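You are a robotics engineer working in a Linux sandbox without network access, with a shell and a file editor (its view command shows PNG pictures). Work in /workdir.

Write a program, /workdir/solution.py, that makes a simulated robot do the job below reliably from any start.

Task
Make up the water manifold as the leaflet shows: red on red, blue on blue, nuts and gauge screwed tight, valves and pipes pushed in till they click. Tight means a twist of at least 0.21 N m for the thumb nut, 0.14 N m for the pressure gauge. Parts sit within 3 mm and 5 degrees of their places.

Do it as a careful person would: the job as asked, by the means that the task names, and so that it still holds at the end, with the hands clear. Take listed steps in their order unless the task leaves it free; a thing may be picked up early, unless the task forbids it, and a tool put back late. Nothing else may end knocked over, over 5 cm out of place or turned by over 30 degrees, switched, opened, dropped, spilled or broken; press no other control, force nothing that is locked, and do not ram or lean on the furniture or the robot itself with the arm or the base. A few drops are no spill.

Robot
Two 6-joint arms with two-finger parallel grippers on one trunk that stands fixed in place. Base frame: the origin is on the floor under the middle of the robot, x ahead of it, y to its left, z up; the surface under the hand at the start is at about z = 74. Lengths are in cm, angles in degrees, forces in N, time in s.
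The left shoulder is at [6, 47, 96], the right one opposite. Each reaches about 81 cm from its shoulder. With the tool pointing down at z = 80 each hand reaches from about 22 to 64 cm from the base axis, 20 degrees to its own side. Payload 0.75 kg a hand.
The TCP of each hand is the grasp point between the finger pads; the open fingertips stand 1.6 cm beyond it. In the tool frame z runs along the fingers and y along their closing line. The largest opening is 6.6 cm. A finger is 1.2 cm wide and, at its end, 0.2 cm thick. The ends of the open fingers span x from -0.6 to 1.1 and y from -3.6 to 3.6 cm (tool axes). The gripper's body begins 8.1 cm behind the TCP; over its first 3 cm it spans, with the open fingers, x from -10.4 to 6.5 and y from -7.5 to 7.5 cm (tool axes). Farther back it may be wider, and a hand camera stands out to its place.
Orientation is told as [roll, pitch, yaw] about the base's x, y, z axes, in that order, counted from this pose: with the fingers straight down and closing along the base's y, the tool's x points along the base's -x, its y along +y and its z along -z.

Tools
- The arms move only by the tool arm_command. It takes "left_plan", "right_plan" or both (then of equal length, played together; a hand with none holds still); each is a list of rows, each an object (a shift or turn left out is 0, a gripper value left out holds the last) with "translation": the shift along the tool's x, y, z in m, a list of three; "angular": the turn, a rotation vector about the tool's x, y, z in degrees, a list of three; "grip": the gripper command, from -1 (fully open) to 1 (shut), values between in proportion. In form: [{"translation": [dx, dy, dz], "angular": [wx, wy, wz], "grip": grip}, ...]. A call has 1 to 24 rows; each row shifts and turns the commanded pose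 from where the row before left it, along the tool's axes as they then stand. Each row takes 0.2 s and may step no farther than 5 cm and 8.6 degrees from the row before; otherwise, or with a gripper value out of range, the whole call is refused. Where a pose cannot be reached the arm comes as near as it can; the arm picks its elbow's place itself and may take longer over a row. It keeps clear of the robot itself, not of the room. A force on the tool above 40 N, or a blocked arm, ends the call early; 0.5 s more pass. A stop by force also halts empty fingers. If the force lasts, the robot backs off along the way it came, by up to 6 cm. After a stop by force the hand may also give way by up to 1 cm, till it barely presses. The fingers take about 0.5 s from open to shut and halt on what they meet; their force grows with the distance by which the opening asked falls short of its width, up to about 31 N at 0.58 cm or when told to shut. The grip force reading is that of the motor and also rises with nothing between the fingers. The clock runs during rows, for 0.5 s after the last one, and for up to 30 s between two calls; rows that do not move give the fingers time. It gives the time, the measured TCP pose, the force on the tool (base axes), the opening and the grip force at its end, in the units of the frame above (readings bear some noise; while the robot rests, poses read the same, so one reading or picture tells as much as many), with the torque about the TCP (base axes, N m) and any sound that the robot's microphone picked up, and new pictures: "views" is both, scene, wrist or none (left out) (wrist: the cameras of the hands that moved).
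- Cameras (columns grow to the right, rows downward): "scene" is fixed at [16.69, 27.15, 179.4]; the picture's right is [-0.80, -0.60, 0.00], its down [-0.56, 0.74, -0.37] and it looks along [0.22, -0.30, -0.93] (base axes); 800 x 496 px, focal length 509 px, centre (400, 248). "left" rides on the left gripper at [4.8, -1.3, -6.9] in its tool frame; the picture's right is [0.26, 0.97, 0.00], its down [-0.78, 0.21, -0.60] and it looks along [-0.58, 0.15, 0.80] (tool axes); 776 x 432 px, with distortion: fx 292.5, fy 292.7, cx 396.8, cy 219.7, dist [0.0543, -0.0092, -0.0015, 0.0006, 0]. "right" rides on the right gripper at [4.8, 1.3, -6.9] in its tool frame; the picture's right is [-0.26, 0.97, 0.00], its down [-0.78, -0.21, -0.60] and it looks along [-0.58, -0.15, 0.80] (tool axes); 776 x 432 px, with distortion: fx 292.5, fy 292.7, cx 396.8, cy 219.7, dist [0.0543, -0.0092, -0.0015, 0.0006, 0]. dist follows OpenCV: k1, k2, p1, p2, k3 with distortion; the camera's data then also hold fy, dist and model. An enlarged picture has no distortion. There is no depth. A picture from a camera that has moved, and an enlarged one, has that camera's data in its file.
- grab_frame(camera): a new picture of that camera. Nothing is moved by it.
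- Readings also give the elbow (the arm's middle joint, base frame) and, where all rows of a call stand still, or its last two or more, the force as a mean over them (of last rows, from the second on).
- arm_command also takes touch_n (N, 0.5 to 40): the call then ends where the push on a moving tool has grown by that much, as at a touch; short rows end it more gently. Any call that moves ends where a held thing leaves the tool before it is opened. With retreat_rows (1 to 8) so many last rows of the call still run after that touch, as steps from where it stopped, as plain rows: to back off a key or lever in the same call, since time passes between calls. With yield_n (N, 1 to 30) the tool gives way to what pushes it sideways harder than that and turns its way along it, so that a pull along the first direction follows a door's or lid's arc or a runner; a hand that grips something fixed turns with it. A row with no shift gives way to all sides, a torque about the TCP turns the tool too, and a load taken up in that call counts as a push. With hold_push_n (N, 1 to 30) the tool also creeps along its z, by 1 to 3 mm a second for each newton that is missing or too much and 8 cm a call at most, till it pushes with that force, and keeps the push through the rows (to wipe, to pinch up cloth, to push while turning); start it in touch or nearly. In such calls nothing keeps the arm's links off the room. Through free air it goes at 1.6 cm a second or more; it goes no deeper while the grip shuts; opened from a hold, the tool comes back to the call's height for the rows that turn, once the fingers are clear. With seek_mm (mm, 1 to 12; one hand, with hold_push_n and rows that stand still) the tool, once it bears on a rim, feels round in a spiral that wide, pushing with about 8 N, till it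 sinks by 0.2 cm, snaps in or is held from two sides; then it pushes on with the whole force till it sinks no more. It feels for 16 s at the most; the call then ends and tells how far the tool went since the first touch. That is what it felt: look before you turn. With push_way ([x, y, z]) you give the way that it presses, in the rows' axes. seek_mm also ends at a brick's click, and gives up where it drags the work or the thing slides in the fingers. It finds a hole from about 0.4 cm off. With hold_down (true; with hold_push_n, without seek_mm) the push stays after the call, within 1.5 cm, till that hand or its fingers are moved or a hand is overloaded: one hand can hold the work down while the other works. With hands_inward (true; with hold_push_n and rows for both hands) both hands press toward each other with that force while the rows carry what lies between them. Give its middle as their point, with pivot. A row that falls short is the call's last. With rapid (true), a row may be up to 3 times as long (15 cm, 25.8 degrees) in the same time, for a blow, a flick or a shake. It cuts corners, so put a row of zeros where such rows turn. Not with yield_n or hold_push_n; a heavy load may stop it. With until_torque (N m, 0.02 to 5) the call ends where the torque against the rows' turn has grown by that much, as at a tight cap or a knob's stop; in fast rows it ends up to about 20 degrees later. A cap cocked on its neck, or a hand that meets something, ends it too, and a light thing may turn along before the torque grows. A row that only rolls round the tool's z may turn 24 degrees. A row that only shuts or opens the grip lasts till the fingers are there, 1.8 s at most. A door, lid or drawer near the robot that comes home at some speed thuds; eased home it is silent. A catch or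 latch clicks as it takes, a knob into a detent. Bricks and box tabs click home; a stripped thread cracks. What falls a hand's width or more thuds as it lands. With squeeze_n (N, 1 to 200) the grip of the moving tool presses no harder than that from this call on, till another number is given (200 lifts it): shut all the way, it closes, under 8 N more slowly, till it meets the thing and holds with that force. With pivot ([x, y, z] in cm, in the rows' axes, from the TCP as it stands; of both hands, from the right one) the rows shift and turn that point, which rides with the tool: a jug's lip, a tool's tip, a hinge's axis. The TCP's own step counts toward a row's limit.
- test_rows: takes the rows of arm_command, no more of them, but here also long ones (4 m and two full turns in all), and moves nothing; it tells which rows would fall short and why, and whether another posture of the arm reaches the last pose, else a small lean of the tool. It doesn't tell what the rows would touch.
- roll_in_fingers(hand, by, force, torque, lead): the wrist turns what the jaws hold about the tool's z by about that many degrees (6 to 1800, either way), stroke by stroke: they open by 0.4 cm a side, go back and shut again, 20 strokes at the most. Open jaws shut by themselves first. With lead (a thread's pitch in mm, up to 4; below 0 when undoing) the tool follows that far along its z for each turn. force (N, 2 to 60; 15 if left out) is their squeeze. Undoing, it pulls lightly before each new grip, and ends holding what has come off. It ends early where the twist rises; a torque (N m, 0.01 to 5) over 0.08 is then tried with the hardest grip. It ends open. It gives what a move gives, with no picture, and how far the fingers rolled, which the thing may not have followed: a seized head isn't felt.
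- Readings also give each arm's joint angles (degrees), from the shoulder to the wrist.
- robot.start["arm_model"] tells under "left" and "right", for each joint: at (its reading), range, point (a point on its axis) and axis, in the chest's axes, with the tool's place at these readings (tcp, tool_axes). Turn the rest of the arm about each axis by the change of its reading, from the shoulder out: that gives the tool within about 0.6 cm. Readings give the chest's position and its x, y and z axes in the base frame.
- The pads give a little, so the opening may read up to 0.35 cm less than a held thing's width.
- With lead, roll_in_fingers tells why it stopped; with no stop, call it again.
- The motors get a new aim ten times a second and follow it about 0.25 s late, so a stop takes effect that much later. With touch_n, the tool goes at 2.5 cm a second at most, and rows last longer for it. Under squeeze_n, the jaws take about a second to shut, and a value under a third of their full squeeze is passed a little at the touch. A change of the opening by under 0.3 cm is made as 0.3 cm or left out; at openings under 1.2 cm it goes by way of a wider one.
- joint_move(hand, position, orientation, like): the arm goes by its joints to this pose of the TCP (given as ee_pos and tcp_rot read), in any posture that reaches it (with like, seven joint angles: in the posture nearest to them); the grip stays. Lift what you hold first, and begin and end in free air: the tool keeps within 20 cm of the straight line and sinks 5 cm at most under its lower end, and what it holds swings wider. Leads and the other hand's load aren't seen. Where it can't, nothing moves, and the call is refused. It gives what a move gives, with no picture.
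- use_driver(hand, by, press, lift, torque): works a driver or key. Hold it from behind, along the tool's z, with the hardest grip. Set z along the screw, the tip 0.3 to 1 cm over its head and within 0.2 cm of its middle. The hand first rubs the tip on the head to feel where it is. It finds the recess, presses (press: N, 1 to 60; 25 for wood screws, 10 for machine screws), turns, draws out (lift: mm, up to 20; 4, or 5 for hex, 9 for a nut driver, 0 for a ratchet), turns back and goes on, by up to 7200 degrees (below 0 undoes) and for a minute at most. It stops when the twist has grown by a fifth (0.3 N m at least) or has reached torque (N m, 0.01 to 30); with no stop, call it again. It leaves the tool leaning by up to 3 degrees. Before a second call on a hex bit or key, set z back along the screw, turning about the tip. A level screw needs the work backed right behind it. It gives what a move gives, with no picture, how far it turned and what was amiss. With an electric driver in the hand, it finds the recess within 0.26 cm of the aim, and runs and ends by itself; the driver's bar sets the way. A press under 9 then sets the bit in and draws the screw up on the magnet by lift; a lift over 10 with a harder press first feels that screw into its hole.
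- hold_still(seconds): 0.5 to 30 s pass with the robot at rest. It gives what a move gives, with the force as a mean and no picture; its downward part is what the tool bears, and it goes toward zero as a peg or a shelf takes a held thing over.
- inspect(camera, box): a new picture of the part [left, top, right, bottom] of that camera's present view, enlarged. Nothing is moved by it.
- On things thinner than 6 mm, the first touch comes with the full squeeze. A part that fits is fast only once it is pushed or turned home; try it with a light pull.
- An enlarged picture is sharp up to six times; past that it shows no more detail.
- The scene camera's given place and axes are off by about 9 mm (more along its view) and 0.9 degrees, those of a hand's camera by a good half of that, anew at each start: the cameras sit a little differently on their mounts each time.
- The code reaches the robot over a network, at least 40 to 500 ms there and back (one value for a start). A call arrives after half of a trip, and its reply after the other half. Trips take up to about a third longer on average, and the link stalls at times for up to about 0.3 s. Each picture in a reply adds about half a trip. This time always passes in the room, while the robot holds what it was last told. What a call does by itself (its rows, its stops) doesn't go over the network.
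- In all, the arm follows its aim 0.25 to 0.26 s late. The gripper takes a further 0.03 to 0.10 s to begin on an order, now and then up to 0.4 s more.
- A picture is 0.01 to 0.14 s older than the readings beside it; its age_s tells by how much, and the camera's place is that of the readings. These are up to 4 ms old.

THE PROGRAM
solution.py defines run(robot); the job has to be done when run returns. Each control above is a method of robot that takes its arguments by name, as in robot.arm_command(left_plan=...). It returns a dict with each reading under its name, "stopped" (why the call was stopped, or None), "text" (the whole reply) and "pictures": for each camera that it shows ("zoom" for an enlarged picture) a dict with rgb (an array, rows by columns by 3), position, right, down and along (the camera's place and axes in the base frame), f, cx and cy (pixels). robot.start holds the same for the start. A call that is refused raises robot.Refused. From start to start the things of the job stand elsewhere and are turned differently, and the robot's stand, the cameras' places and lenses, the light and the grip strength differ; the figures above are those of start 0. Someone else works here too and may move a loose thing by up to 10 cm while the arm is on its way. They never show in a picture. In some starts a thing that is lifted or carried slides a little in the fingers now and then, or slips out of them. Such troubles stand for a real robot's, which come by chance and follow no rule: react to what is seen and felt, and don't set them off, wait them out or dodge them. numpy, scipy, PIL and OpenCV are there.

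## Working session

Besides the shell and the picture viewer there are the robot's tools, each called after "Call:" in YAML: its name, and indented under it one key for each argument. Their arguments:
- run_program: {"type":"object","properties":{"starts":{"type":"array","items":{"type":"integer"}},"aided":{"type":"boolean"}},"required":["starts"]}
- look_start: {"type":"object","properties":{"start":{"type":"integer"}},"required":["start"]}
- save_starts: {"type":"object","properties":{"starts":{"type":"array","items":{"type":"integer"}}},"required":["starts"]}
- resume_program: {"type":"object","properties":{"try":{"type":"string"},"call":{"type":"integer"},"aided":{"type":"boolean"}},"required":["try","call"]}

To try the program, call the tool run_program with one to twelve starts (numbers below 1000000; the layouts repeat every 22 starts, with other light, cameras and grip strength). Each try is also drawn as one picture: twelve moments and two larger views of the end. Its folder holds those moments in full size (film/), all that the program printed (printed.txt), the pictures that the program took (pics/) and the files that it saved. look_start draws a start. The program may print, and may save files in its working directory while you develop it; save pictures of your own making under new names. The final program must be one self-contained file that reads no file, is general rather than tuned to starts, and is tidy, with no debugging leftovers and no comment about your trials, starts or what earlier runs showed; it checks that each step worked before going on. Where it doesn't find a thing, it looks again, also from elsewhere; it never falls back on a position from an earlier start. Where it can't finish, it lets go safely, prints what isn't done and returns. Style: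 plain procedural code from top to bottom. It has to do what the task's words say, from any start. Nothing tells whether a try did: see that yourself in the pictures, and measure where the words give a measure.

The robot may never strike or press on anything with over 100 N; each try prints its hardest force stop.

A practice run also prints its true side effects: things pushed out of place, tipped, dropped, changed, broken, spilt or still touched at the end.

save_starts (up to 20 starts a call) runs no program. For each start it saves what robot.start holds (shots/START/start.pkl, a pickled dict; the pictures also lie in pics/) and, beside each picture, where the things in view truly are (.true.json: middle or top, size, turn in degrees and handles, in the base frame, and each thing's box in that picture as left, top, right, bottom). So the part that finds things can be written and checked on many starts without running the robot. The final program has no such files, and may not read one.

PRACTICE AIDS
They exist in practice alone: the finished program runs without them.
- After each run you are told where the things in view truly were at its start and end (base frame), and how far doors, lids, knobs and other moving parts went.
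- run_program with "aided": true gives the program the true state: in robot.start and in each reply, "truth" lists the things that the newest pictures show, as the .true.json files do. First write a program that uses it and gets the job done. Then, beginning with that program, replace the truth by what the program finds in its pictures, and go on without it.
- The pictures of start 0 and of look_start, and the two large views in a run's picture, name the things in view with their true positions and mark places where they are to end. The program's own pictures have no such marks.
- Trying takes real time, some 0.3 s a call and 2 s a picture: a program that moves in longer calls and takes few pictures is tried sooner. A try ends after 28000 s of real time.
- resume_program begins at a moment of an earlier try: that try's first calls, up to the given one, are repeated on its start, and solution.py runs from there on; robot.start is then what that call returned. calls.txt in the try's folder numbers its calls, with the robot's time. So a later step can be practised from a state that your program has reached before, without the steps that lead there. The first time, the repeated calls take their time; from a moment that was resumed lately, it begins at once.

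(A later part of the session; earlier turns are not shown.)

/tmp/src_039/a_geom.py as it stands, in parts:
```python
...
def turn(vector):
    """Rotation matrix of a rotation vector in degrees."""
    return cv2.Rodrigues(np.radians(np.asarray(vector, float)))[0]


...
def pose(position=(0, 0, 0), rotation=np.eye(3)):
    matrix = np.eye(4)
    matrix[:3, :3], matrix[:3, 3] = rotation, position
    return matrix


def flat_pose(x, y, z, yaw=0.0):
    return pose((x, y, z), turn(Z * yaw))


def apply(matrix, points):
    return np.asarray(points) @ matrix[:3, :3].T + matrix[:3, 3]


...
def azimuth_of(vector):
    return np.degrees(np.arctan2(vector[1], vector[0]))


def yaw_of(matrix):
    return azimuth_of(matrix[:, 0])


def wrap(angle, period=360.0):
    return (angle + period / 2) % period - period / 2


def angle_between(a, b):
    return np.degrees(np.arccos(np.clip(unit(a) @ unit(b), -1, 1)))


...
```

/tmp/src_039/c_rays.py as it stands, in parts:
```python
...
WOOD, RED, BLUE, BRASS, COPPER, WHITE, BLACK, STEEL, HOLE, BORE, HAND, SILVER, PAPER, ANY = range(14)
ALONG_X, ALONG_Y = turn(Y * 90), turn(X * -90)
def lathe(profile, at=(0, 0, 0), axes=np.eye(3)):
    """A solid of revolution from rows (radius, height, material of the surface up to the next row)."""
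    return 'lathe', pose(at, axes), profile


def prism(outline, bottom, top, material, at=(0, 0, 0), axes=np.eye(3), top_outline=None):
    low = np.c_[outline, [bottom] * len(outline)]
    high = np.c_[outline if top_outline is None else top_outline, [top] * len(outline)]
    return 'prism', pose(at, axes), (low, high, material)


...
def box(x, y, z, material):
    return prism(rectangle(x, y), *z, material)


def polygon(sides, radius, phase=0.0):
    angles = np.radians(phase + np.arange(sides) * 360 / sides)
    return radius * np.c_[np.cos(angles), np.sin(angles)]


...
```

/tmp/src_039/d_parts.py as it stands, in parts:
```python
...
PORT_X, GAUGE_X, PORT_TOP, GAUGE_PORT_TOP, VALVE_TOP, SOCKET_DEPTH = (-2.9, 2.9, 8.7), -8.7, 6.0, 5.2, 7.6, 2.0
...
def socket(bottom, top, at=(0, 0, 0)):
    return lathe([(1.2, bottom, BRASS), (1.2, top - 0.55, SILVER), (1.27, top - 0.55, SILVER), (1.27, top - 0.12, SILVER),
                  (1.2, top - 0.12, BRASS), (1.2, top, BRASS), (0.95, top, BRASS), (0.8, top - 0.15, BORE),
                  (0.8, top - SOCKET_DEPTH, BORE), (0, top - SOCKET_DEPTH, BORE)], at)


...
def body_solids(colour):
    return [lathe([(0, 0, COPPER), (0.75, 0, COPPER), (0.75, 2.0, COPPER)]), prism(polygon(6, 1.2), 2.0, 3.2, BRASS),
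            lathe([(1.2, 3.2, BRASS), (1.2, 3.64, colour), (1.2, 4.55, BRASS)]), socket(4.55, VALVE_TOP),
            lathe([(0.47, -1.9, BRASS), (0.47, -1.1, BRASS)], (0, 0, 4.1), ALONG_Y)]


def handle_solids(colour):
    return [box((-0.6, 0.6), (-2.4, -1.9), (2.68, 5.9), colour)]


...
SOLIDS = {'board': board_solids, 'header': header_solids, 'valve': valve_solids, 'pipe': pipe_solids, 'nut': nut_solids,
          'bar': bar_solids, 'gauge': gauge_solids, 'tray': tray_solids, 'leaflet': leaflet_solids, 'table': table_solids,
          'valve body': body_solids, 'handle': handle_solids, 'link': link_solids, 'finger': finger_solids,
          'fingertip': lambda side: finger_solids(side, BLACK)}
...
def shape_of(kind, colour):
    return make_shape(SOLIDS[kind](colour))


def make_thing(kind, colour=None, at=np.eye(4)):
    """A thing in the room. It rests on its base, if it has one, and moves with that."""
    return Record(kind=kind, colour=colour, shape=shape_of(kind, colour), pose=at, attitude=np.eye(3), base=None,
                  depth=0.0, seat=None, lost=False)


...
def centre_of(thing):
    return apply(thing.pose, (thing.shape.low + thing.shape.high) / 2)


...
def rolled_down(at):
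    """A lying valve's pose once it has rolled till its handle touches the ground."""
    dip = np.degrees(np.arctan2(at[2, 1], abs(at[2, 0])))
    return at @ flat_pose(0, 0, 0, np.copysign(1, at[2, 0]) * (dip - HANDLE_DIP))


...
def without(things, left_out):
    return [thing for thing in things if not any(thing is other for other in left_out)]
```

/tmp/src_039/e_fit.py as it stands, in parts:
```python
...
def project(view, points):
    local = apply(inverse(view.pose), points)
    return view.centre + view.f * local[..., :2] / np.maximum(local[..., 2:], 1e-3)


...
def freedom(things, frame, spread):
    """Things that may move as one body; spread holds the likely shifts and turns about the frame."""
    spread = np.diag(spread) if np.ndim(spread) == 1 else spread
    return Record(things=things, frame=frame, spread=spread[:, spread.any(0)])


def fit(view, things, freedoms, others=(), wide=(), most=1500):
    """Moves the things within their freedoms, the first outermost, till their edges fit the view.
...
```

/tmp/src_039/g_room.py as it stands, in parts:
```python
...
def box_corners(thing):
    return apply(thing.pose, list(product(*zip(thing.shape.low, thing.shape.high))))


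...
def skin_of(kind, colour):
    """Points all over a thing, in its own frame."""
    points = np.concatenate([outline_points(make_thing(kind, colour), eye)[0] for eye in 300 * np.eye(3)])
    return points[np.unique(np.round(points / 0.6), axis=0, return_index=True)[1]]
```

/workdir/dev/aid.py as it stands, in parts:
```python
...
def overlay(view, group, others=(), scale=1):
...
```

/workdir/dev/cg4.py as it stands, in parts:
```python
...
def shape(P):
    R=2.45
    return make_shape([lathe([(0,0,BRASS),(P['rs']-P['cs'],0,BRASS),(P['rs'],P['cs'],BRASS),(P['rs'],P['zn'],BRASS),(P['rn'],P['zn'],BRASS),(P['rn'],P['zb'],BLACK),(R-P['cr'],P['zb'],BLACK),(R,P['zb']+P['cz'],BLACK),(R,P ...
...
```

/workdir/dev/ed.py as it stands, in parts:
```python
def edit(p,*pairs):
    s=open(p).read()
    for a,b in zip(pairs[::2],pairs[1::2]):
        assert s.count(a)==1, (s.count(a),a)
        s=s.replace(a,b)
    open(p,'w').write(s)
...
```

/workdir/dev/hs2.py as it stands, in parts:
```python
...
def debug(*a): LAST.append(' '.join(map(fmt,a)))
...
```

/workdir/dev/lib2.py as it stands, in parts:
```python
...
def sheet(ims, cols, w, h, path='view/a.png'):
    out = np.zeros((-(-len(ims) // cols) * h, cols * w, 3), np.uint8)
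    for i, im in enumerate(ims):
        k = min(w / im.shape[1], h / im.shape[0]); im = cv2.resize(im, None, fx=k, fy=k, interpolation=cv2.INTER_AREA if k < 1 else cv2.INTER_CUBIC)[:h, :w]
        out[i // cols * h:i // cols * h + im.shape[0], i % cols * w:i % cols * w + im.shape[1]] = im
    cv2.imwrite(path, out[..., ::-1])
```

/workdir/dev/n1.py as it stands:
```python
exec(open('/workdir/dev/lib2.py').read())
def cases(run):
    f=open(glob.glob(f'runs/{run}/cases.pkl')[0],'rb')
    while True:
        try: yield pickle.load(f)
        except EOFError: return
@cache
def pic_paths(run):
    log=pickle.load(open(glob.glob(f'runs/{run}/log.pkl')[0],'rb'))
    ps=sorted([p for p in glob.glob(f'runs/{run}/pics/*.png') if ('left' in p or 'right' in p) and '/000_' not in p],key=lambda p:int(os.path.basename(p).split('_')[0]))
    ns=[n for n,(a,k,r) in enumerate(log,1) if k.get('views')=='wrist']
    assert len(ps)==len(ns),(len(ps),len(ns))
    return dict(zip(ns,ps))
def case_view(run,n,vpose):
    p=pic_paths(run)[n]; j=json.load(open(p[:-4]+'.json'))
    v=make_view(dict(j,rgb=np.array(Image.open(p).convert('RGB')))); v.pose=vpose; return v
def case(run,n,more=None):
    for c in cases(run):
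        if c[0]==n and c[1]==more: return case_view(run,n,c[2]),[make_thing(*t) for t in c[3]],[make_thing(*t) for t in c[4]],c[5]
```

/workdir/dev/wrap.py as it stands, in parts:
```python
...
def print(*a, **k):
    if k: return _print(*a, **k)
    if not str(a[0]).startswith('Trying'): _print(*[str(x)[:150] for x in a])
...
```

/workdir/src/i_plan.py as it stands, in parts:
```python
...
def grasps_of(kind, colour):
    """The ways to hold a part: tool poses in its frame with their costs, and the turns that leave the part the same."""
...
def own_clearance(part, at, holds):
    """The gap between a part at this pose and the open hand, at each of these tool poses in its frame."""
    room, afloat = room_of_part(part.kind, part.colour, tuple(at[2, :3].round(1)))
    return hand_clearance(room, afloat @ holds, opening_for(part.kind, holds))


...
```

```bash
cd /workdir && cat > dev/vy4.py <<'E'
exec(open('/workdir/dev/n1.py').read())
import re
rows=[]
for d in sorted(sum([glob.glob(f'runs/{p}*') for p in ('025','026','027','028','029','030','031','032','033')],[])):
    if not os.path.exists(d+'/cases.pkl') or not os.path.exists(d+'/log.pkl'): continue
    log=pickle.load(open(d+'/log.pkl','rb')); L=open(d+'/debug.txt').read()
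    puts=[(int(m[1]),float(m[2].split()[-1])) for m in re.finditer(r'#(\d+) \S+ == put \w+ valve True \[(.*?)\]',L)]
    if not puts or len(log)<puts[-1][0] or not log[puts[-1][0]-1][2].get('truth'): continue
    try: pic_paths(d[5:])
    except AssertionError: continue
    want={n:('put',e) for n,e in puts}
    sw={int(m[1]):float(m[2]) for m in re.finditer(r'#(\d+) \S+ swivel (\S+)',L)}
    last=None
    for c in cases(d[5:]):
        if c[1]=='h' and c[0] in sw: P=last=c[3][0][2]; kind,e='held',sw[c[0]]; bp=[t[2] for t in c[4] if t[0]=='board'][0]
        elif c[1] is None and c[0] in want and last is not None:
            P=min([t[2] for t in c[3] if t[0]=='valve'],key=lambda p:norm((p-last)[:3,3])); kind,e=want[c[0]]; bp=[t[2] for t in c[3] if t[0]=='board'][0]
        else: continue
        cam=apply(inverse(P),c[2][:3,3])-Z*5
        T=log[c[0]-1][2].get('truth'); b=[t for t in T if 'board' in t['name']][0]
        loc=apply(inverse(bp),P[:3,3]); tb=flat_pose(*b['centre'][:2],74,b['yaw'])
        vs=[t for t in T if 'valve' in t['name'] and norm((apply(inverse(tb),t['centre'])-loc)[:2])<1.5]
        if vs: rows.append(dict(az=wrap(azimuth_of(cam)+90,360),el=angle_between(cam,Z),true=wrap(vs[0]['yaw']-b['yaw'],360),est=e,kind=kind,run=d[5:],n=c[0],P=P,case=c[:5],bp=bp,t=vs[0]))
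pickle.dump(rows,open('/tmp/vy.pkl','wb'))
print(rows[0]['t'])
for kind in ('held','put'):
  for lo in range(-180,180,30):
    a=np.array([(r['est']-r['true'],r['el']) for r in rows if lo<=r['az']<lo+30 and r['kind']==kind])
    if len(a): print(kind,lo,len(a),'mean %.1f sd %.1f el %.0f'%(a[:,0].mean(),a[:,0].std(),a[:,1].mean()))
E
python3 dev/vy4.py 2>&1 | cut -c1-330 | tail -40
```

```text
{'name': 'shutoff valve', 'centre': [43.4, 1.4, 83.8], 'size': [2.6, 3.8, 7.6], 'yaw': -97.0, 'tilt': 2, 'foot_top_z': [79.9, 87.7]}
held -180 10 mean 1.0 sd 4.3 el 22
held -150 14 mean -0.4 sd 1.5 el 31
held -120 3 mean 0.3 sd 0.1 el 41
held -90 4 mean 1.0 sd 0.9 el 47
held -60 14 mean 1.0 sd 1.1 el 41
held -30 39 mean -6.5 sd 16.8 el 39
held 0 44 mean 1.2 sd 1.1 el 32
held 30 31 mean -1.0 sd 0.8 el 28
held 60 8 mean -0.5 sd 0.7 el 28
held 90 4 mean -1.0 sd 0.4 el 47
held 150 9 mean 0.2 sd 2.6 el 27
put -180 7 mean 1.6 sd 2.2 el 21
put -150 11 mean -0.1 sd 1.3 el 21
put -120 1 mean 0.6 sd 0.0 el 9
put -90 4 mean 1.6 sd 0.4 el 34
put -60 7 mean 0.9 sd 0.9 el 34
put -30 20 mean 0.4 sd 1.1 el 27
put 0 27 mean 1.0 sd 1.8 el 24
put 30 26 mean -1.2 sd 1.1 el 22
put 60 7 mean -0.7 sd 1.2 el 23
put 90 4 mean -1.2 sd 0.6 el 35
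put 120 1 mean 4.3 sd 0.0 el 28
put 150 6 mean 0.2 sd 3.4 el 21
```

```bash
cd /workdir && cat > dev/vy5.py <<'E'
exec(open('/workdir/dev/n1.py').read())
rows=pickle.load(open('/tmp/vy.pkl','rb'))
bad=sorted([r for r in rows if r['kind']=='put' and abs(r['az'])<135],key=lambda r:-abs(r['est']-r['true']))[:8]
ims=[]
for r in bad:
    c=r['case']; v=case_view(r['run'],r['n'],c[2]); th=[make_thing(*t) for t in c[3]]; ot=[make_thing(*t) for t in c[4]]
    val=min([t for t in th if t.kind=='valve'],key=lambda t:norm((t.pose-r['P'])[:3,3]))
    im=overlay(v,[val],without(th,[val])+ot,4)
    p=project(v,box_corners(val))*4; a=np.maximum(p.min(0)-10,0).astype(int); b=(p.max(0)+10).astype(int)
    ims.append(im[a[1]:b[1],a[0]:b[0]]); print(r['run'],r['n'],round(r['az']),round(r['el']),r['true'],r['est'],r['t']['tilt'] if 'tilt' in r['t'] else 0)
sheet(ims,4,400,480)
E
python3 dev/vy5.py
```

```text
025_start50 1120 14 13 -3.0 2.07 1
025_start39 858 18 12 -2.0 1.62 2
033_start48 591 40 18 2.0 -1.48 1
027_start46 651 3 21 -2.0 1.39 1
033_start54 666 1 26 -2.0 1.27 2
027_start41 937 46 13 2.0 -0.98 1
025_start39 892 13 17 -1.0 1.89 1
033_start53 687 -39 29 -1.0 1.74 1
```

View /workdir/view/a.png

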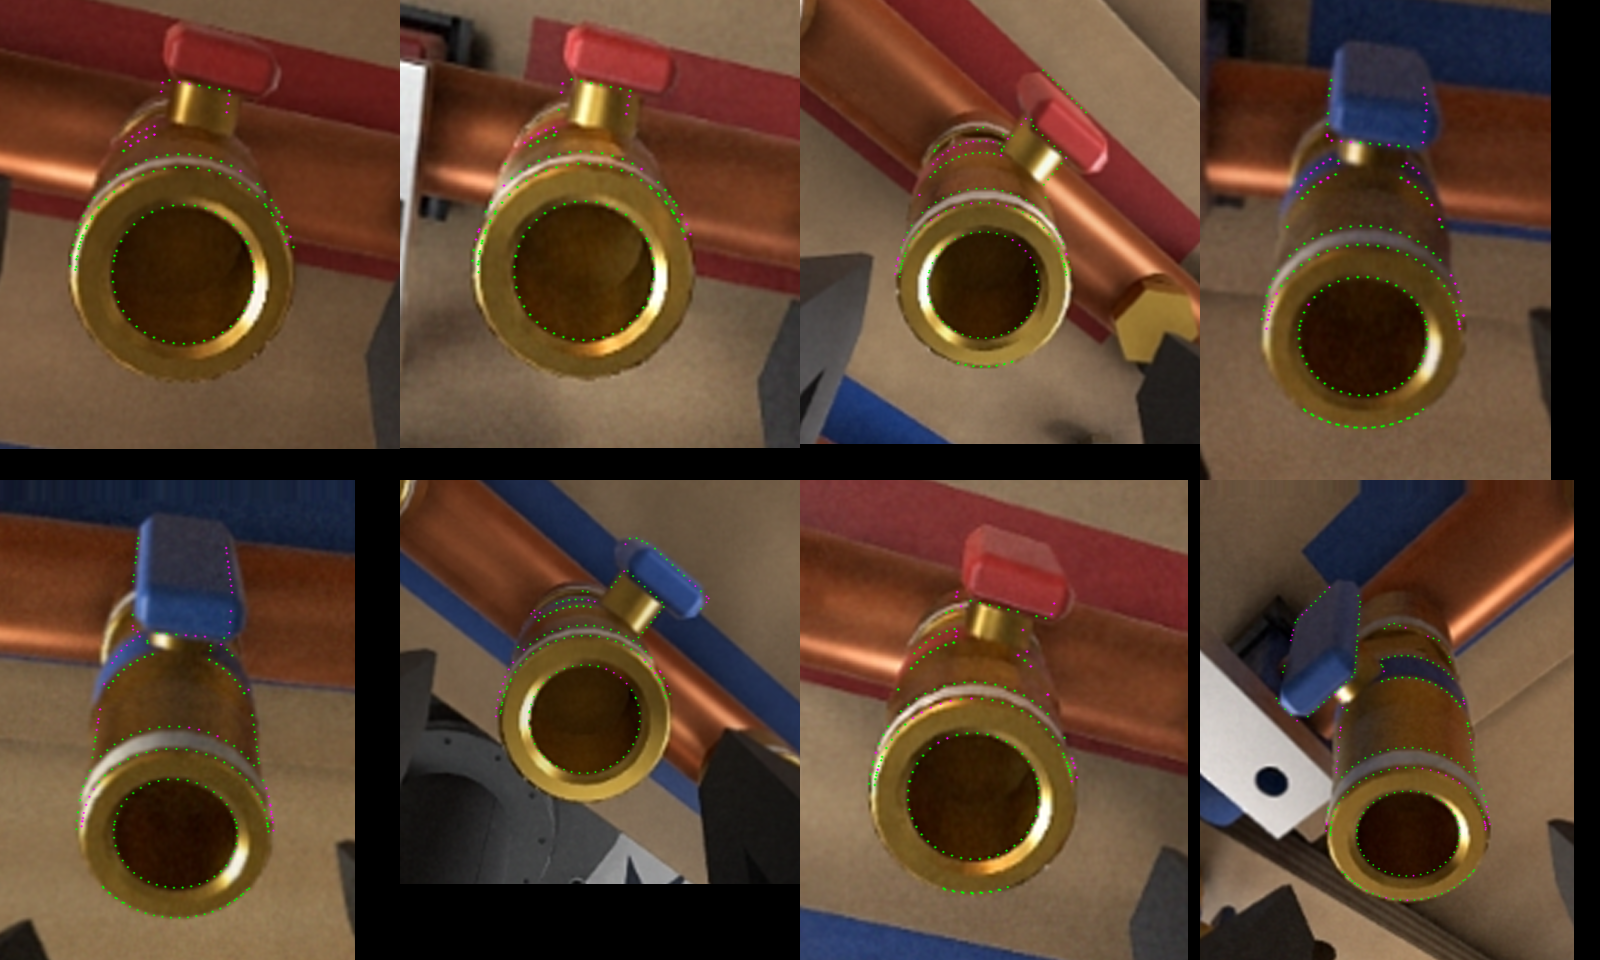

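```bash
cd /workdir && cat > dev/vy6.py <<'E'
exec(open('/workdir/dev/n1.py').read())
rows=pickle.load(open('/tmp/vy.pkl','rb'))
sel=sorted([r for r in rows if r['kind']=='held' and abs(r['az'])<135 and abs(r['est'])<3 and r['el']>38],key=lambda r:r['az'])
sel=sel[::max(1,len(sel)//8)][:8]
ims=[]
for r in sel:
    c=r['case']; v=case_view(r['run'],r['n'],c[2]); th=[make_thing(*t) for t in c[3]]; ot=[make_thing(*t) for t in c[4]]
    val=th[0]
    im=overlay(v,[val],ot,5)
    p=project(v,box_corners(make_thing('handle',val.colour,val.pose)))*5; a=np.maximum(p.min(0)-60,0).astype(int); b=(p.max(0)+60).astype(int)
    ims.append(im[a[1]:b[1],a[0]:b[0]]); print(r['run'],r['n'],round(r['az']),round(r['el']),r['true'],r['est'],r['t']['tilt'] if 'tilt' in r['t'] else 0)
sheet(ims,4,400,480)
E
python3 dev/vy6.py
```

```text
027_start37 749 -128 58 -2.0 -2.86 0
033_start223 645 -80 55 -2.0 0.04 0
025_start36 781 -35 46 -4.0 -2.77 2
027_start35 837 -30 45 -1.0 -0.63 1
033_start61 678 -14 61 -1.0 -0.5 1
033_start58 889 -8 48 2.0 0.4 1
027_start35 675 11 45 0.0 -0.29 2
033_start48 719 35 39 1.0 0.69 0
```

View /workdir/view/a.png

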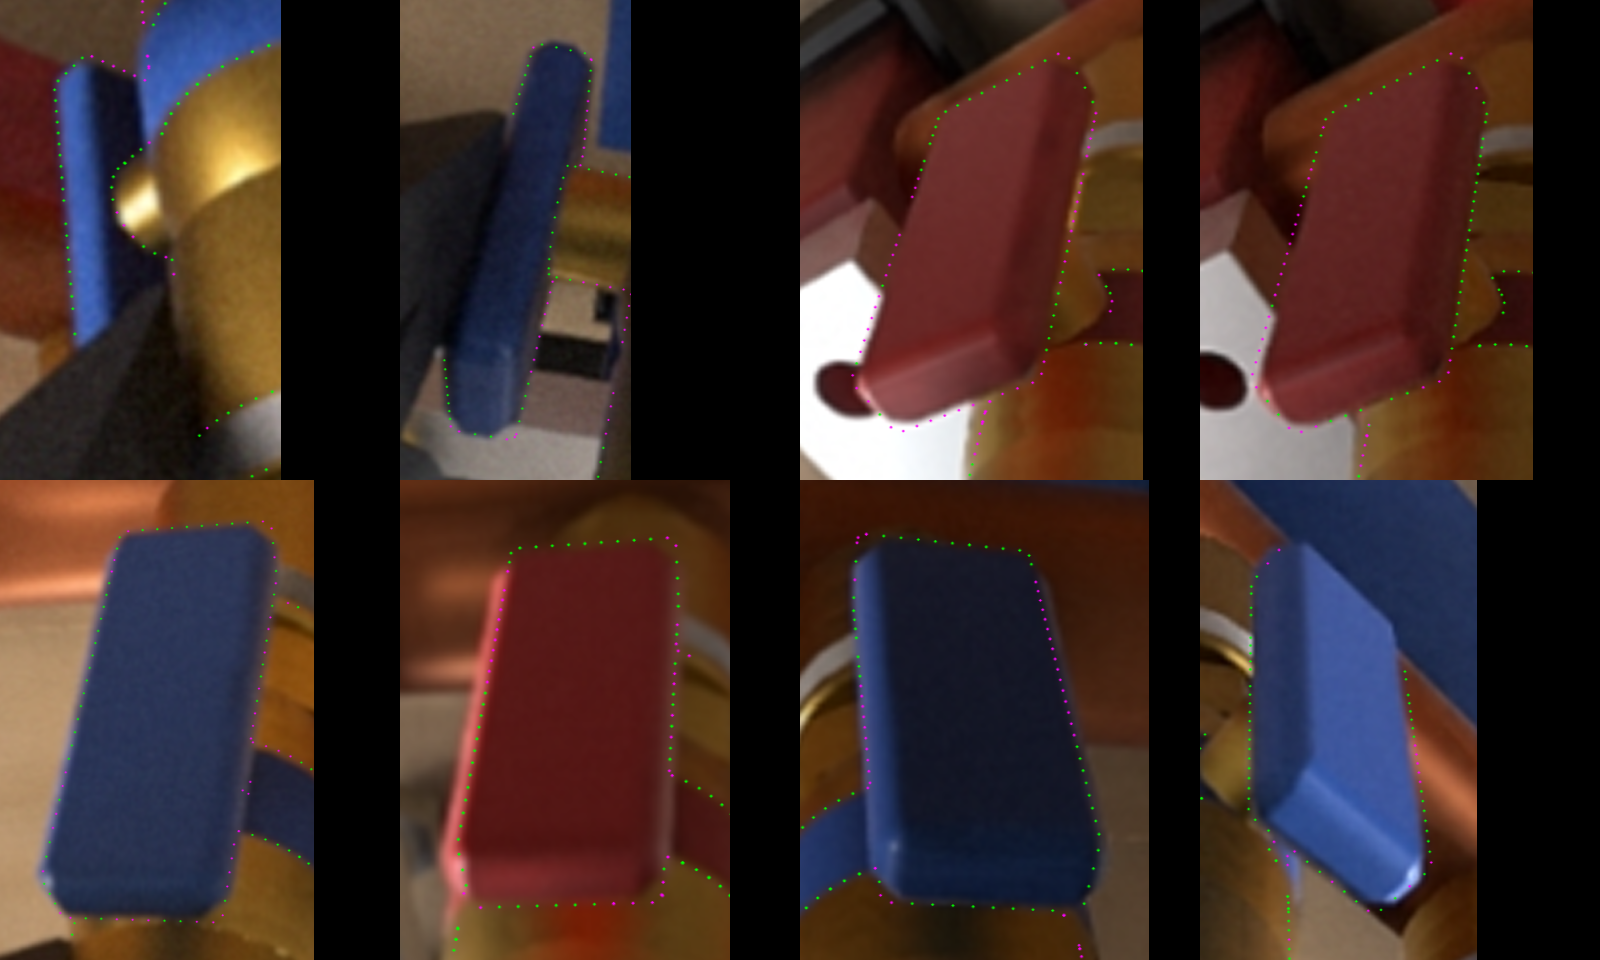

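```bash
cd /workdir && cat > dev/vy7.py <<'E'
exec(open('/workdir/dev/n1.py').read())
rows=[r for r in pickle.load(open('/tmp/vy.pkl','rb')) if abs(r['az'])<135 and abs(r['true'])<9]
for r in rows: r['v']=case_view(r['run'],r['n'],r['case'][2]); r['v'].rgb=None
def setup(w,c,y0=-2.4,y1=-1.9,z0=2.68,z1=5.9,stem=0.47):
    global handle_solids, body_solids
    def handle_solids(colour):
        if c==0: return [box((-w,w),(y0,y1),(z0,z1),colour)]
        return [prism([(-w+c,y0),(w-c,y0),(w,y0+c),(w,y1-c),(w-c,y1),(-w+c,y1),(-w,y1-c),(-w,y0+c)],z0,z1,colour)]
    def body_solids(colour):
        return [lathe([(0, 0, COPPER), (0.75, 0, COPPER), (0.75, 2.0, COPPER)]), prism(polygon(6, 1.2), 2.0, 3.2, BRASS),
            lathe([(1.2, 3.2, BRASS), (1.2, 3.64, colour), (1.2, 4.55, BRASS)]), socket(4.55, VALVE_TOP),
            lathe([(stem, -1.9, BRASS), (stem, -1.1, BRASS)], (0, 0, 4.1), ALONG_Y)]
    SOLIDS['handle']=handle_solids; SOLIDS['valve body']=body_solids; shape_of.cache_clear()
def refit(r):
    c=r['case']; th=[make_thing(*t) for t in c[3]]; ot=[make_thing(*t) for t in c[4]]
    val=min([t for t in th if t.kind=='valve'],key=lambda t:norm((t.pose-r['P'])[:3,3]))
    val.pose=val.pose@flat_pose(0,0,0,-yaw_of(inverse(r['bp'])@val.pose))
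    res=fit(r['v'],[val],[freedom([val],pose(centre_of(val)),(.08,.08,.2,.6,.6,10))],without(th,[val])+ot,[0])
    return yaw_of(inverse(r['bp'])@res.poses[0]),res.share
def trial(*a,**k):
    setup(*a,**k); out=np.array([refit(r) for r in rows]); e=out[:,0]-[r['true'] for r in rows]
    put=np.array([r['kind']=='put' for r in rows])
    print(a,k,'share %.3f'%out[:,1].mean(),*['| rms %.2f mean %.2f top %s'%(np.sqrt((e[m]**2).mean()),e[m].mean(),np.sort(np.abs(e[m]))[-4:].round(1)) for m in (put,~put)],flush=True)
    return e
if __name__=='__main__':
    print(len(rows))
    trial(.6,0); trial(.7,.15); trial(.7,.12); trial(.68,.12); trial(.7,.15,stem=.45); trial(.7,.15,stem=.5); trial(.7,.15,z0=2.7,z1=5.85)
E
time python3 dev/vy7.py
```

```text
240
(0.6, 0) {} share 0.894 | rms 1.40 mean -0.24 top [2.8 2.9 2.9 2.9] | rms 1.41 mean -0.04 top [3.3 4.5 4.7 5.3]
(0.7, 0.15) {} share 0.902 | rms 1.18 mean -0.20 top [3.  3.1 3.4 3.4] | rms 1.26 mean -0.01 top [3.4 3.8 4.8 5.1]
(0.7, 0.12) {} share 0.894 | rms 1.36 mean -0.24 top [3.1 3.5 3.6 3.8] | rms 1.35 mean -0.04 top [3.1 3.6 4.5 4.7]
(0.68, 0.12) {} share 0.902 | rms 1.18 mean -0.16 top [2.8 3.2 3.3 3.3] | rms 1.21 mean 0.01 top [2.7 3.5 4.5 4.7]
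(0.7, 0.15) {'stem': 0.45} share 0.899 | rms 1.08 mean -0.15 top [2.7 2.7 2.7 3.3] | rms 1.28 mean 0.03 top [3.5 4.6 5.  5.8]
(0.7, 0.15) {'stem': 0.5} share 0.898 | rms 1.20 mean -0.14 top [3.1 3.3 3.6 3.8] | rms 1.19 mean 0.00 top [3.3 3.4 3.9 4.2]
(0.7, 0.15) {'z0': 2.7, 'z1': 5.85} share 0.905 | rms 1.17 mean -0.22 top [3.  3.  3.  3.1] | rms 1.20 mean -0.07 top [2.9 3.4 4.5 4.8]
real	2m37.109s
user	4m47.074s
sys	0m10.267s
```

```bash
cd /workdir && export OMP_NUM_THREADS=1 OPENBLAS_NUM_THREADS=1; cat > /tmp/a1.py <<'E'
__name__='x'; exec(open('/workdir/dev/vy7.py').read())
k=dict(z0=2.7,z1=5.85)
trial(.68,.15,stem=.45,**k); trial(.7,.19,stem=.45,**k); trial(.66,.12,stem=.45,**k); trial(.68,.15,stem=.47,**k)
E
cat > /tmp/a2.py <<'E'
__name__='x'; exec(open('/workdir/dev/vy7.py').read())
k=dict(z0=2.7,z1=5.82)
trial(.68,.15,y0=-2.43,y1=-1.93,stem=.46,**k); trial(.68,.15,y0=-2.37,y1=-1.87,stem=.46,**k); e=trial(.68,.15,stem=.46,**k)
for i in np.argsort(-np.abs(e))[:10]: r=rows[i]; print(r['kind'],r['run'],r['n'],round(r['az']),round(r['el']),r['true'],round(e[i],1))
E
python3 /tmp/a1.py > /tmp/a1.txt & python3 /tmp/a2.py > /tmp/a2.txt; wait; cat /tmp/a1.txt /tmp/a2.txt
```

```text
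(0.68, 0.15) {'stem': 0.45, 'z0': 2.7, 'z1': 5.85} share 0.906 | rms 1.05 mean -0.16 top [2.4 2.4 2.5 3. ] | rms 1.13 mean -0.05 top [3.  3.1 4.5 5. ]
(0.7, 0.19) {'stem': 0.45, 'z0': 2.7, 'z1': 5.85} share 0.904 | rms 1.06 mean -0.20 top [2.3 2.4 2.6 2.9] | rms 1.21 mean -0.08 top [3.2 3.3 4.7 5. ]
(0.66, 0.12) {'stem': 0.45, 'z0': 2.7, 'z1': 5.85} share 0.906 | rms 1.08 mean -0.14 top [2.3 2.6 2.7 2.8] | rms 1.14 mean -0.04 top [3.  3.4 4.5 4.9]
(0.68, 0.15) {'stem': 0.47, 'z0': 2.7, 'z1': 5.85} share 0.907 | rms 1.11 mean -0.17 top [2.8 2.8 2.8 2.9] | rms 1.18 mean -0.07 top [2.8 3.1 4.6 4.8]
(0.68, 0.15) {'y0': -2.43, 'y1': -1.93, 'stem': 0.46, 'z0': 2.7, 'z1': 5.82} share 0.896 | rms 1.24 mean -0.25 top [2.7 3.1 3.2 3.2] | rms 1.27 mean -0.10 top [3.3 3.5 4.6 4.8]
(0.68, 0.15) {'y0': -2.37, 'y1': -1.87, 'stem': 0.46, 'z0': 2.7, 'z1': 5.82} share 0.909 | rms 1.13 mean -0.17 top [2.5 2.7 3.  3.1] | rms 1.26 mean -0.09 top [4.1 4.7 4.9 5.1]
(0.68, 0.15) {'stem': 0.46, 'z0': 2.7, 'z1': 5.82} share 0.905 | rms 1.14 mean -0.21 top [2.6 2.8 2.9 3. ] | rms 1.15 mean -0.09 top [3.  3.1 4.5 4.5]
held 027_start41 897 -22 16 -6.0 4.5
held 027_start41 895 -21 17 -7.0 4.5
held 025_start34 706 46 16 0.0 -3.1
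held 027_start33 733 -49 23 -7.0 3.0
put 025_start34 709 43 12 0.0 -3.0
put 025_start38 663 78 46 -1.0 -2.9
held 025_start39 855 18 17 -1.0 -2.8
put 033_start48 591 40 18 2.0 -2.8
held 025_start39 853 18 17 0.0 -2.7
put 033_start52 494 96 40 1.0 -2.6
```

```bash
cd /workdir && export OMP_NUM_THREADS=1 OPENBLAS_NUM_THREADS=1; cat > /tmp/a1.py <<'E'
__name__='x'; src=open('/workdir/dev/vy7.py').read().split('\n'); exec('\n'.join(src[:1]+src[3:]))
import re
for d in sorted(glob.glob('runs/039*')):
    L=open(d+'/debug.txt').read()
    want={int(m[1]):float(m[2].split()[-1]) for m in re.finditer(r'#(\d+) \S+ == put \w+ valve True \[(.*?)\]',L)}
    sw={int(m[1]):float(m[2]) for m in re.finditer(r'#(\d+) \S+ swivel (\S+)',L)}
    rows=[]
    for c in cases(d[5:]):
        if c[1]=='h' and c[0] in sw: last=c[3][0][2]
        elif c[1] is None and c[0] in want:
            P=min([t[2] for t in c[3] if t[0]=='valve'],key=lambda p:norm((p-last)[:3,3])); cam=apply(inverse(P),c[2][:3,3])-Z*5
            rows.append(dict(case=c,P=P,bp=[t[2] for t in c[3] if t[0]=='board'][0],v=case_view(d[5:],c[0],c[2]),n=c[0],est=want[c[0]],az=wrap(azimuth_of(cam)+90,360),el=angle_between(cam,Z)))
    setup(.68,.15,stem=.45,z0=2.7,z1=5.85)
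    print(d[14:],*['%d:(%d,%d) %.1f>%.1f'%(r['n'],r['az'],r['el'],r['est'],refit(r)[0]) for r in rows],sep='  ',flush=True)
E
python3 /tmp/a1.py
```

```text
221
233  658:(-12,41) 0.9>-0.2  692:(15,31) -0.8>-0.4  731:(10,23) -0.8>-0.1  771:(-13,26) 1.7>2.4  800:(-33,33) -0.4>-1.5  836:(-23,38) -7.3>-7.0  869:(13,19) -0.5>-0.7
309  952:(-108,39) -12.4>-13.1  991:(-55,17) -0.7>-1.3  1074:(-120,36) -0.3>-0.5  1157:(-102,42) -1.1>-0.8  1205:(91,15) 19.4>19.1  1241:(110,14) 2.3>1.5  1292:(-84,39) 7.4>-6.8  1328:(-66,26) 1.0>0.4  1376:(-51,51) -0.7>-2.3
470  513:(95,39) -0.9>-1.8  544:(-4,15) 3.0>1.4  583:(39,20) 1.9>0.9  615:(-26,9) 1.5>1.3  652:(41,21) 0.5>-0.0  687:(-114,8) -1.9>-1.9
484  506:(14,34) 0.1>0.6  531:(13,26) -0.6>0.3  601:(41,25) -0.1>1.1  635:(14,20) -2.5>0.0  675:(-27,31) -0.5>-0.4  742:(-62,9) -2.9>-2.3
661  878:(-118,39) -1.1>-1.8  945:(139,36) 1.5>1.7  980:(151,34) -6.1>1.7  1043:(-75,34) 20.8>20.5  1100:(-58,31) -0.5>-0.4  1115:(-143,39) -0.7>0.7  1242:(94,58) -2.3>-2.1  1310:(-42,12) -1.0>-2.3
666  906:(77,4) -2.2>-1.3  935:(14,38) -0.1>0.1  983:(-14,45) -0.5>-0.0  1017:(-12,27) 2.3>2.0  1050:(38,22) -1.0>-0.4  1080:(41,18) -1.6>-0.5
667  636:(78,45) -1.4>-0.8  672:(8,26) 1.8>0.4  715:(3,18) -0.5>-0.5  749:(-10,30) 1.6>1.7  800:(98,34) -1.9>-1.3  839:(-10,34) 1.1>1.1
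671  574:(30,31) 0.3>1.1  607:(10,25) -1.9>-0.8  635:(5,19) -0.7>0.2  678:(36,19) 0.3>0.5  710:(-77,31) 0.1>0.9  750:(-34,35) 0.5>-1.1
672  678:(33,35) 0.8>1.5  764:(-75,42) 0.3>-0.3  804:(9,29) 3.0>1.4  843:(36,25) -0.8>0.1  884:(-12,32) 1.5>2.2  913:(37,19) 0.1>0.3
675  624:(-15,12) 0.6>1.4  655:(32,19) -0.7>-0.3  698:(-91,41) 0.1>0.7  731:(31,20) -1.2>-0.1  781:(-51,10) -2.0>-2.8  885:(2,24) 3.0>0.7
679  827:(130,35) 16.1>16.5  863:(36,9) 1.5>2.2  896:(95,37) -1.7>-1.7  937:(95,31) -0.6>-1.3  972:(-92,35) 0.0>0.4  1032:(-128,40) 0.4>0.7  1146:(11,26) -0.8>-0.1
```

```bash
cd /workdir && cat > /tmp/g.py <<'E'
exec(open('/workdir/dev/lib2.py').read())
g=grasps_of('valve',RED); part=make_thing('valve',RED)
print(len(g.tools),(g.costs<25).sum(),[(3*own_clearance(part,at,g.tools)>0.1).sum() for at in (np.eye(4),rolled_down(pose(rotation=turn(Y*90))))],part.shape.low,part.shape.high,len(skin_of('valve',RED)),skin_of('valve',RED).mean(0))
at=rolled_down(pose(rotation=turn(Y*90))); print(apply(at,shape_of('handle',RED).edges[:,:3])[:,2].min(),apply(at,shape_of('valve body',RED).edges[:,:3])[:,2].min())
E
python3 /tmp/g.py; python3 - <<'E'
import sys; sys.path.insert(0,'/workdir/dev')
from ed import *
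edit('src/d_parts.py',"lathe([(0.47, -1.9, BRASS), (0.47, -1.1, BRASS)]","lathe([(0.45, -1.9, BRASS), (0.45, -1.1, BRASS)]",
"    return [box((-0.6, 0.6), (-2.4, -1.9), (2.68, 5.9), colour)]",
"    half = np.array([(0.53, -2.4), (0.68, -2.25), (0.68, -2.05), (0.53, -1.9)])\n    return [prism(np.r_[half, half[::-1] * (-1, 1)], 2.7, 5.85, colour)]")
E
python3 /tmp/g.py; cat src/*.py | grep -v "#dbg" | awk '{l=length($0); if(l>120)a++; if(l>125)b++; if(l>130)c++; if(l>140)d++} END{print a,b,c,d}'
```

```text
1586 474 [np.int64(915), np.int64(326)] [-1.8 -2.4  0. ] [1.8 1.8 7.6] 195 [ 0.   -0.38  4.31]
-1.238286671523789 -1.2689194914843815
1590 478 [np.int64(919), np.int64(328)] [-1.8 -2.4  0. ] [1.8 1.8 7.6] 191 [ 0.01 -0.34  4.35]
-1.2738420038263047 -1.2689194914843815
98 50 19 3
```

```bash
cd /workdir && rm -rf /tmp/src_040 && cp -r src /tmp/src_040 && grep -nE '^.{121,}$' src/*.py | grep -v "#dbg" | sed -E 's/^src\/(.)[a-z_]*\.py:/\1/' 
```

```text
d15:    return lathe([(1.2, bottom, BRASS), (1.2, top - 0.55, SILVER), (1.27, top - 0.55, SILVER), (1.27, top - 0.12, SILVER),
d46:                   lathe([(0.3, BLOCK_HEIGHT, colour), (0.3, 4.6, colour), (0.15, 4.8, colour), (0, 4.8, colour)], (x, 0, 0))]
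d71:    return [lathe([(0, 0, colour), (0.75, 0, colour), (0.75, 8.86, WHITE), (0.92, 8.86, WHITE), (0.92, 10, WHITE), (0, 10, WHITE)])]
d81:    return [box((-1.2, 1.2), (-6.8, 6.8), (0, 1.2), STEEL)] + [dark_hole(r, 0, y, top) for r, y in holes for top in (-0.02, 1.2)]
d86:                   (0.86, 2.17, BLACK), (2.25, 2.17, BLACK), (2.45, 2.37, BLACK), (2.45, 4.2, BLACK), (2.35, 4.3, BLACK),
d133:          'bar': bar_solids, 'gauge': gauge_solids, 'tray': tray_solids, 'leaflet': leaflet_solids, 'table': table_solids,
e146:        trials = np.r_[best, np.repeat(best, 24, 0) + random.multivariate_normal(np.zeros(size), inverse(sharpness), 600)]
e187:        return visible_edges(view, [Record(shape=thing.shape, pose=at) for thing, at in zip(things, placed()[1])], others, most)
g43:    x, y, z = (np.clip(cells[..., axis].astype(int), 0, size - 1) for axis, size in enumerate(np.roll(room.beside.shape, -1)))
g59:    """Points all over the shut hand in the tool's frame, each with a radius and with the way it moves as the hand opens."""
g63:        rows += [(x, side * y, z, max(0, -0.05 * z), side / 2) for x in np.linspace(x0, x1, 4) for y in (inner, outer) for side in (-1, 1)]
g66:        rows += [(*point, 0.8, 0) for point in product(*axes) if any(value in axis[[0, -1]] for value, axis in zip(point, axes))]
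h21:    return pose(reply[name + '_ee_pos'], Rotation.from_euler('xyz', reply[name + '_tcp_rot'], True).as_matrix() @ TOOL_DOWN)
h31:    return [make_thing('link', (radius, round(norm(end - start))), pose(start, Rotation.align_vectors([end - start], [Z])[0].as_matrix()))
h42:    return min([pose(shoulder + turn(Z * azimuth) @ (18, 0, 5), tool_rotation(azimuth)) for azimuth in azimuths], key=hidden)
h53:                  parking=parking_pose(shoulder, np.array(start['pictures']['scene']['position'])), origin=None, target=None, failures=[], has_bearings=False)
h77:    return backward(arm.shoulder, inverse(about(TABLE_FRAME, arm.errors[FRAME])) @ tools @ inverse(twist_pose(arm.errors[LOCAL])))
h106:        return fit(view, things, [freedom(things, frame, np.linalg.cholesky(expected))] + freedoms, others, [0] * unsure + wide)
h159:    return [member for thing in standing(job) if thing.base is None for member in group_of(job, thing) if member.kind != 'table']
h189:                          fingers_of(arm, tool) + [arm.held] * bool(arm.held), [1 + index_of(loose, thing) for thing, _ in focus])
h211:        return fit(view, copy, [freedom(copy, tool @ pose(PAD), slack * spread)], standing(job) + fingers_of(arm, tool), [0])
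h215:    spread = np.c_[np.diag([0.15, 0.03, 0.15, 0.5, 2.5, 0.5]), np.r_[0, 0, 0, 2.5 * arm.hold[:3, :3] @ GRIP[part.kind][2]]]
h233:    """Tells whether the view shows a valve's handle where it should be. If not, the valve gets the turn that fits best."""
h360:        gaps = np.minimum(gaps, clearance(room, spread_out(tools @ arm.hold, skin_of(arm.held.kind, arm.held.colour)), 0.2))
h376:        up, down = (np.unwrap([joints_to_read(arm, raised(arm, end, rise)) for rise in np.linspace(0, height - end[2, 3], 8)],
h381:        if load_clearance(room, arm, pose(Z * -2.0) @ tools[8:-8], arm.width).min() > 2.0 and gaps.min() > min(gaps[0], gaps[-1], 1) - 0.3:
i50:              for z in (5.9, 6.8) for azimuth in np.arange(0, 360, 22.5) for lean in LEANS[1:-1] if abs(wrap(azimuth, 180)) > 40]
i85:        ways += [((0, 0, heights[0]), 0, lean, 0, 15) for lean in (-3, 3)] * (kind in TIGHT) + makeshift_ways((heights[0] - 0.3,), (0,))
i87:        ways += [((0, -side * FACES[kind][1], FACES[kind][2]), 0, 0, side * 90, 2 * MAKESHIFT_COST) for side in (-1, 1) if kind in FACES]
i103:    return np.where((inside > 2.5) & (joints[..., 4] > 10) & (left > LEAST_REACH_LEFT) & (beside > 1.5), cost, np.inf), joints
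i111:    """The cost of coming down to each of these tool poses from above; it is higher where something went wrong before."""
i116:        cost += 8 * ((norm((tools - failed)[..., :3, 3], axis=-1) < 2.5) & (norm((tools - failed)[..., :3, :3], axis=(-2, -1)) < 0.45))
i146:            extra[tight] = np.where(arm_clearance(room, arm, shifted(at, Z * 0.3) @ holds[tight], openings[tight] - NARROWING) > 0.1, 45, np.inf)
i188:                places += [make_place(tray, flat_pose(*slot[:2, 3], TRAY_HEIGHT - depth, yaw), depth, (kind != part.kind) / 2)
i241:    return next((thing for thing in standing(job) if thing.kind in ('tray', 'board') and covers(thing, point)), job.things[0])
i258:    picks = np.array([grasp_costs(room, arm, part, part.pose, grasps.spins[:, None] @ grasps.tools) for arm in job.arms])
i312:    pipes = [seat('pipe', valve.colour, *valve.at[:2, 3], PORT_TOP + VALVE_TOP - SUNK['valve'] - 2.3, 2.3, valve) for valve in valves]
i331:    return [part for part in standing(job) if (part.kind, part.colour) == (seat.kind, seat.colour) and part.seat is None]
i337:    return [part for part in standing(job) if part.kind in RESTS and not part.depth and clearance(make_room([part]), points) <= 0]
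i342:    seats, parts = [other for other in open_seats(job) if other.colour == seat.colour and not other.part], parts_for(job, seat)
i344:              + (norm((part.pose - pose_of(place_of(job, other)))[:3, 3]) / 20) ** 2 for part in parts] for other in seats]
j46:    gaps = load_clearance(make_room(standing(job)), arm, np.array([shifted(tool, Z * (rise - 1.2)) for rise in rises]), opening)
j143:    view = look_at(job, arm, root_of(place.base), member=place.base.base and place.base) if place.depth else look(job, arm)
j174:    """Presses the held part lightly on its place and feels round in a small spiral; gives how much too high it stays."""
j179:    follow(job, arm, [joints_to_read(arm, tool) - give / tool_give * min(height - rise, 1.2) for tool in path], free=False)
j181:    return lower(job, arm, place, spin, rise) if height_over(arm, place) < height - 0.25 else height_over(arm, place) - rise
j200:    """Lowers the held nut or gauge onto its thread; feels round where it meets the rim, and straightens it where it tilts."""
j233:    for thing in (min(of_kind(job, 'tray'), key=lambda tray: norm(centre_of(tray) - arm.shoulder)), of_kind(job, 'board')[0]):
j244:    travel(job, arm, raised(arm, arm.target, hover_height(job, arm, arm.target, place.depth + 1.5, arm.width) + SAG_MARGIN))
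j321:    """Turns the held valve in its socket till its handle points as the leaflet shows; it may roll in the fingers at first."""
j352:    left, rotation = (part.pose - pose_of(place))[2, 3], tool_rotation(yaw_of(tool_pose(arm) @ pose(rotation=TOOL_DOWN)))
j395:    """Screws or pushes the held part home in its seat, and lets go. One that never clicks is tried with a light pull."""
j413:    """Looks how a part sits in its seat, from higher and higher up till a valve's handle shows; tells whether it did."""
k30:    whole = dict(plain, dist=None, rgb=cv2.resize(plain['rgb'], size * ZOOM), **{key: ZOOM * plain[key] for key in ('f', 'cx', 'cy')})
k34:        gain = np.median(plain['rgb'][top:bottom, left:right] / (cv2.resize(part['rgb'], (right - left, bottom - top)) + 0.5), (0, 1))
k37:        cv2.warpAffine(np.clip(part['rgb'] * gain, 0, 255).astype(np.uint8), np.c_[scale * np.eye(2), shift], size * ZOOM,
k68:    """The middle of some things, half the side of the level square that they cover in the view, and a fitting cell size."""
k125:            found.append((scores[x, y] * cell ** 2, shifted(rest[0].pose, np.array([x - margin, y - margin, 0]) * cell)))
k134:        if score > 0.5 and len(chosen) < most and all(max(np.divide(gap(at, other), (2.5, 40))) > 1 for other in chosen):
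k153:    """Fits a group of things to the view, starting from a pose in a hole or on the open ground, and scores the result."""
k161:            copies = moved_copies(group, rest_on(room, copies[0], eye, range(-36, 37, 4) if tilt and scale == 1 else (0,)))
k162:        spread = np.diag([0.15 if hole else 0.6] * 2 + [0.3 * bool(hole and hole.seat), tilt, tilt, 15 if kind in (*SUNK, *TIGHT) else 2.5])
k173:    return [place for place in [place_of(job, seat) for seat in seats] + free_holes(job, part) if not is_lost(place.base)]
k186:    """The likeliest poses of a lost thing in a view. A tray is known by its parts, but for those that often lie beside it."""
k195:    for coarse in best_apart([pair for spot in spots for pair in sweep(view, group, known, spot, reach)], 2 * len(lost) + 1):
k203:    """Whether a trial explains enough of the view, better than the same part in the other colour, and lies on the table."""
k211:    return trial.share > 0.57 and trial.gain > max([0.1 * trial.area, 1.5] + rivals) and trial.area > 25 * (found.kind == 'bar')
k223:        best = max(trials, key=lambda trial: trial.gain * (trial.share + 0.3 + 0.1 * bool(trial.hole) + 0.25 * trial.upright))
k245:    """Fits the scene camera and all things to the view together; gives the share of each thing's edges that was found."""
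k248:    freedoms = [freedom(group_of(job, thing), pose(centre_of(thing)), slack_of(thing) * (1, 1, 0, 1, 1, 1) * (6 if thing.kind in BASES else 0.5))
k250:    wide = [1 + index for index, thing in enumerate(loose) if thing.kind in ('board', 'tray') and job.camera is not None]
k251:    result = fit(view, things, [freedom(things, view.pose, (0.5, 0.5, 0.9, 0.6, 0.6, 0.6))] + freedoms, view.hiding, wide, 4000)
k276:    """Finds everything with the scene camera, while the arms are parked. Now and then lost parts are left to the hand cameras."""
k290:    """Looks for lost parts of a kind with the hand cameras till one is found: where one was last, then farther and farther off."""
k295:               for spot in grid_over(middle[0] + np.array([-11, 12]), middle[1] + arm.side * np.array([2, 24, 46]), TABLE)]
l30:    placing = grasps.costs[clear] + [[place_costs(None, arm, part, place, holds).min(0) for arm in job.arms] for place in places]
l33:    fetching = np.min(picks + [np.full(placing.shape[1:], REGRASP_COST * (1.5 if seat.kind in ('valve', 'pipe') else 4))], 0)
l35:    return np.minimum(costs + (placing[..., can_screw(holds)].min((1, 2)) if seat.kind in TIGHT else 0), OUT_OF_REACH_COST)
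l58:    """The moves between the lattice's poses that a hand on one pocket can make, with taking and leaving it: from, to, costs.
l62:    cells, awkward, held = np.indices(shape).reshape(3, -1).T, pocket_costs(job, poses), np.arange(len(POCKETS) * len(poses))
l65:    moves = [(free, held, REGRIP_COST / 2 + np.minimum(awkward.T.ravel(), 1e4)), (held, free, np.full(len(held), REGRIP_COST / 2))]
l70:        twist = np.abs(move[2] - np.cross(levers[starts] + levers[ends], move)[..., 2] / 2 / FRICTION_RADIUS) / norm(move)
l79:    """For a lattice of board poses, held at each pocket or free: the cost left to a good working place, and the next node."""
l81:    axes = [corner[0] + np.arange(5.5, 38.5, LATTICE[0]), corner[1] + np.arange(-12.5, 13, LATTICE[1]), np.arange(-180, 180, LATTICE[2])]
l84:    samples = [corner[0] + np.array([8, 10.5, 13, 15.5]), corner[1] + np.array([-2.5, 0, 2.5]), np.arange(-180, 181, 15)]
l88:    final = interpn(samples, costs.reshape(4, 3, -1), states, bounds_error=False, fill_value=1e4) + crowding_costs(job, poses)
l92:    left, onward = dijkstra(csr_matrix((weights, (ends, starts)), (goal + 1, goal + 1)), True, goal, return_predecessors=True)
l97:    """The cost that is left with a hold on this pocket, the board's way to its place, and the part of it that is for this hold."""
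l109:            and (np.abs(spread_out(inverse(path), box_corners(thing)))[..., :2] < board.shape.high[:2] + 2.5).all(-1).any()]
l122:            totals += sum(0.15 * grasp_costs(room, arm, board, at, grasps.tools[near]) for at in (board.pose, stretch[0]))
l124:            options.append(Record(cost=left + totals.min(), part=board, arm=arm, hold=grasps.tools[near][totals.argmin()],
l143:        path = list(takewhile(lambda at: np.isfinite(grasp_costs(route.room, arm, board, at, route.hold[None])[0]), stretch))
l151:        reply = follow(job, arm, np.concatenate([np.linspace(a, b, 3)[1:] for a, b in zip(stations, stations[1:])]), free=False)
l189:    """Moves the part that is easiest to move into a hole of a tray, or on top of one; tells whether one could be moved."""
l192:        places = free_holes(job, part) or [place for place in flat_rests(job, room_without(job, part), part) if place.base.kind == 'tray']
m21:    choice = best_place(arm, Record(room=room, hold=inverse(arm.hold), places=places, left=[place.cost for place in places]))
m47:                 seats=make_seats(), random=np.random.default_rng(0), doubt=0, camera=None, heard='', board_placed=False)
m51:        take_readings(job, robot.joint_move(hand=arm.name, position=arm.command[:3, 3].tolist(), orientation=angles.tolist()))
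```

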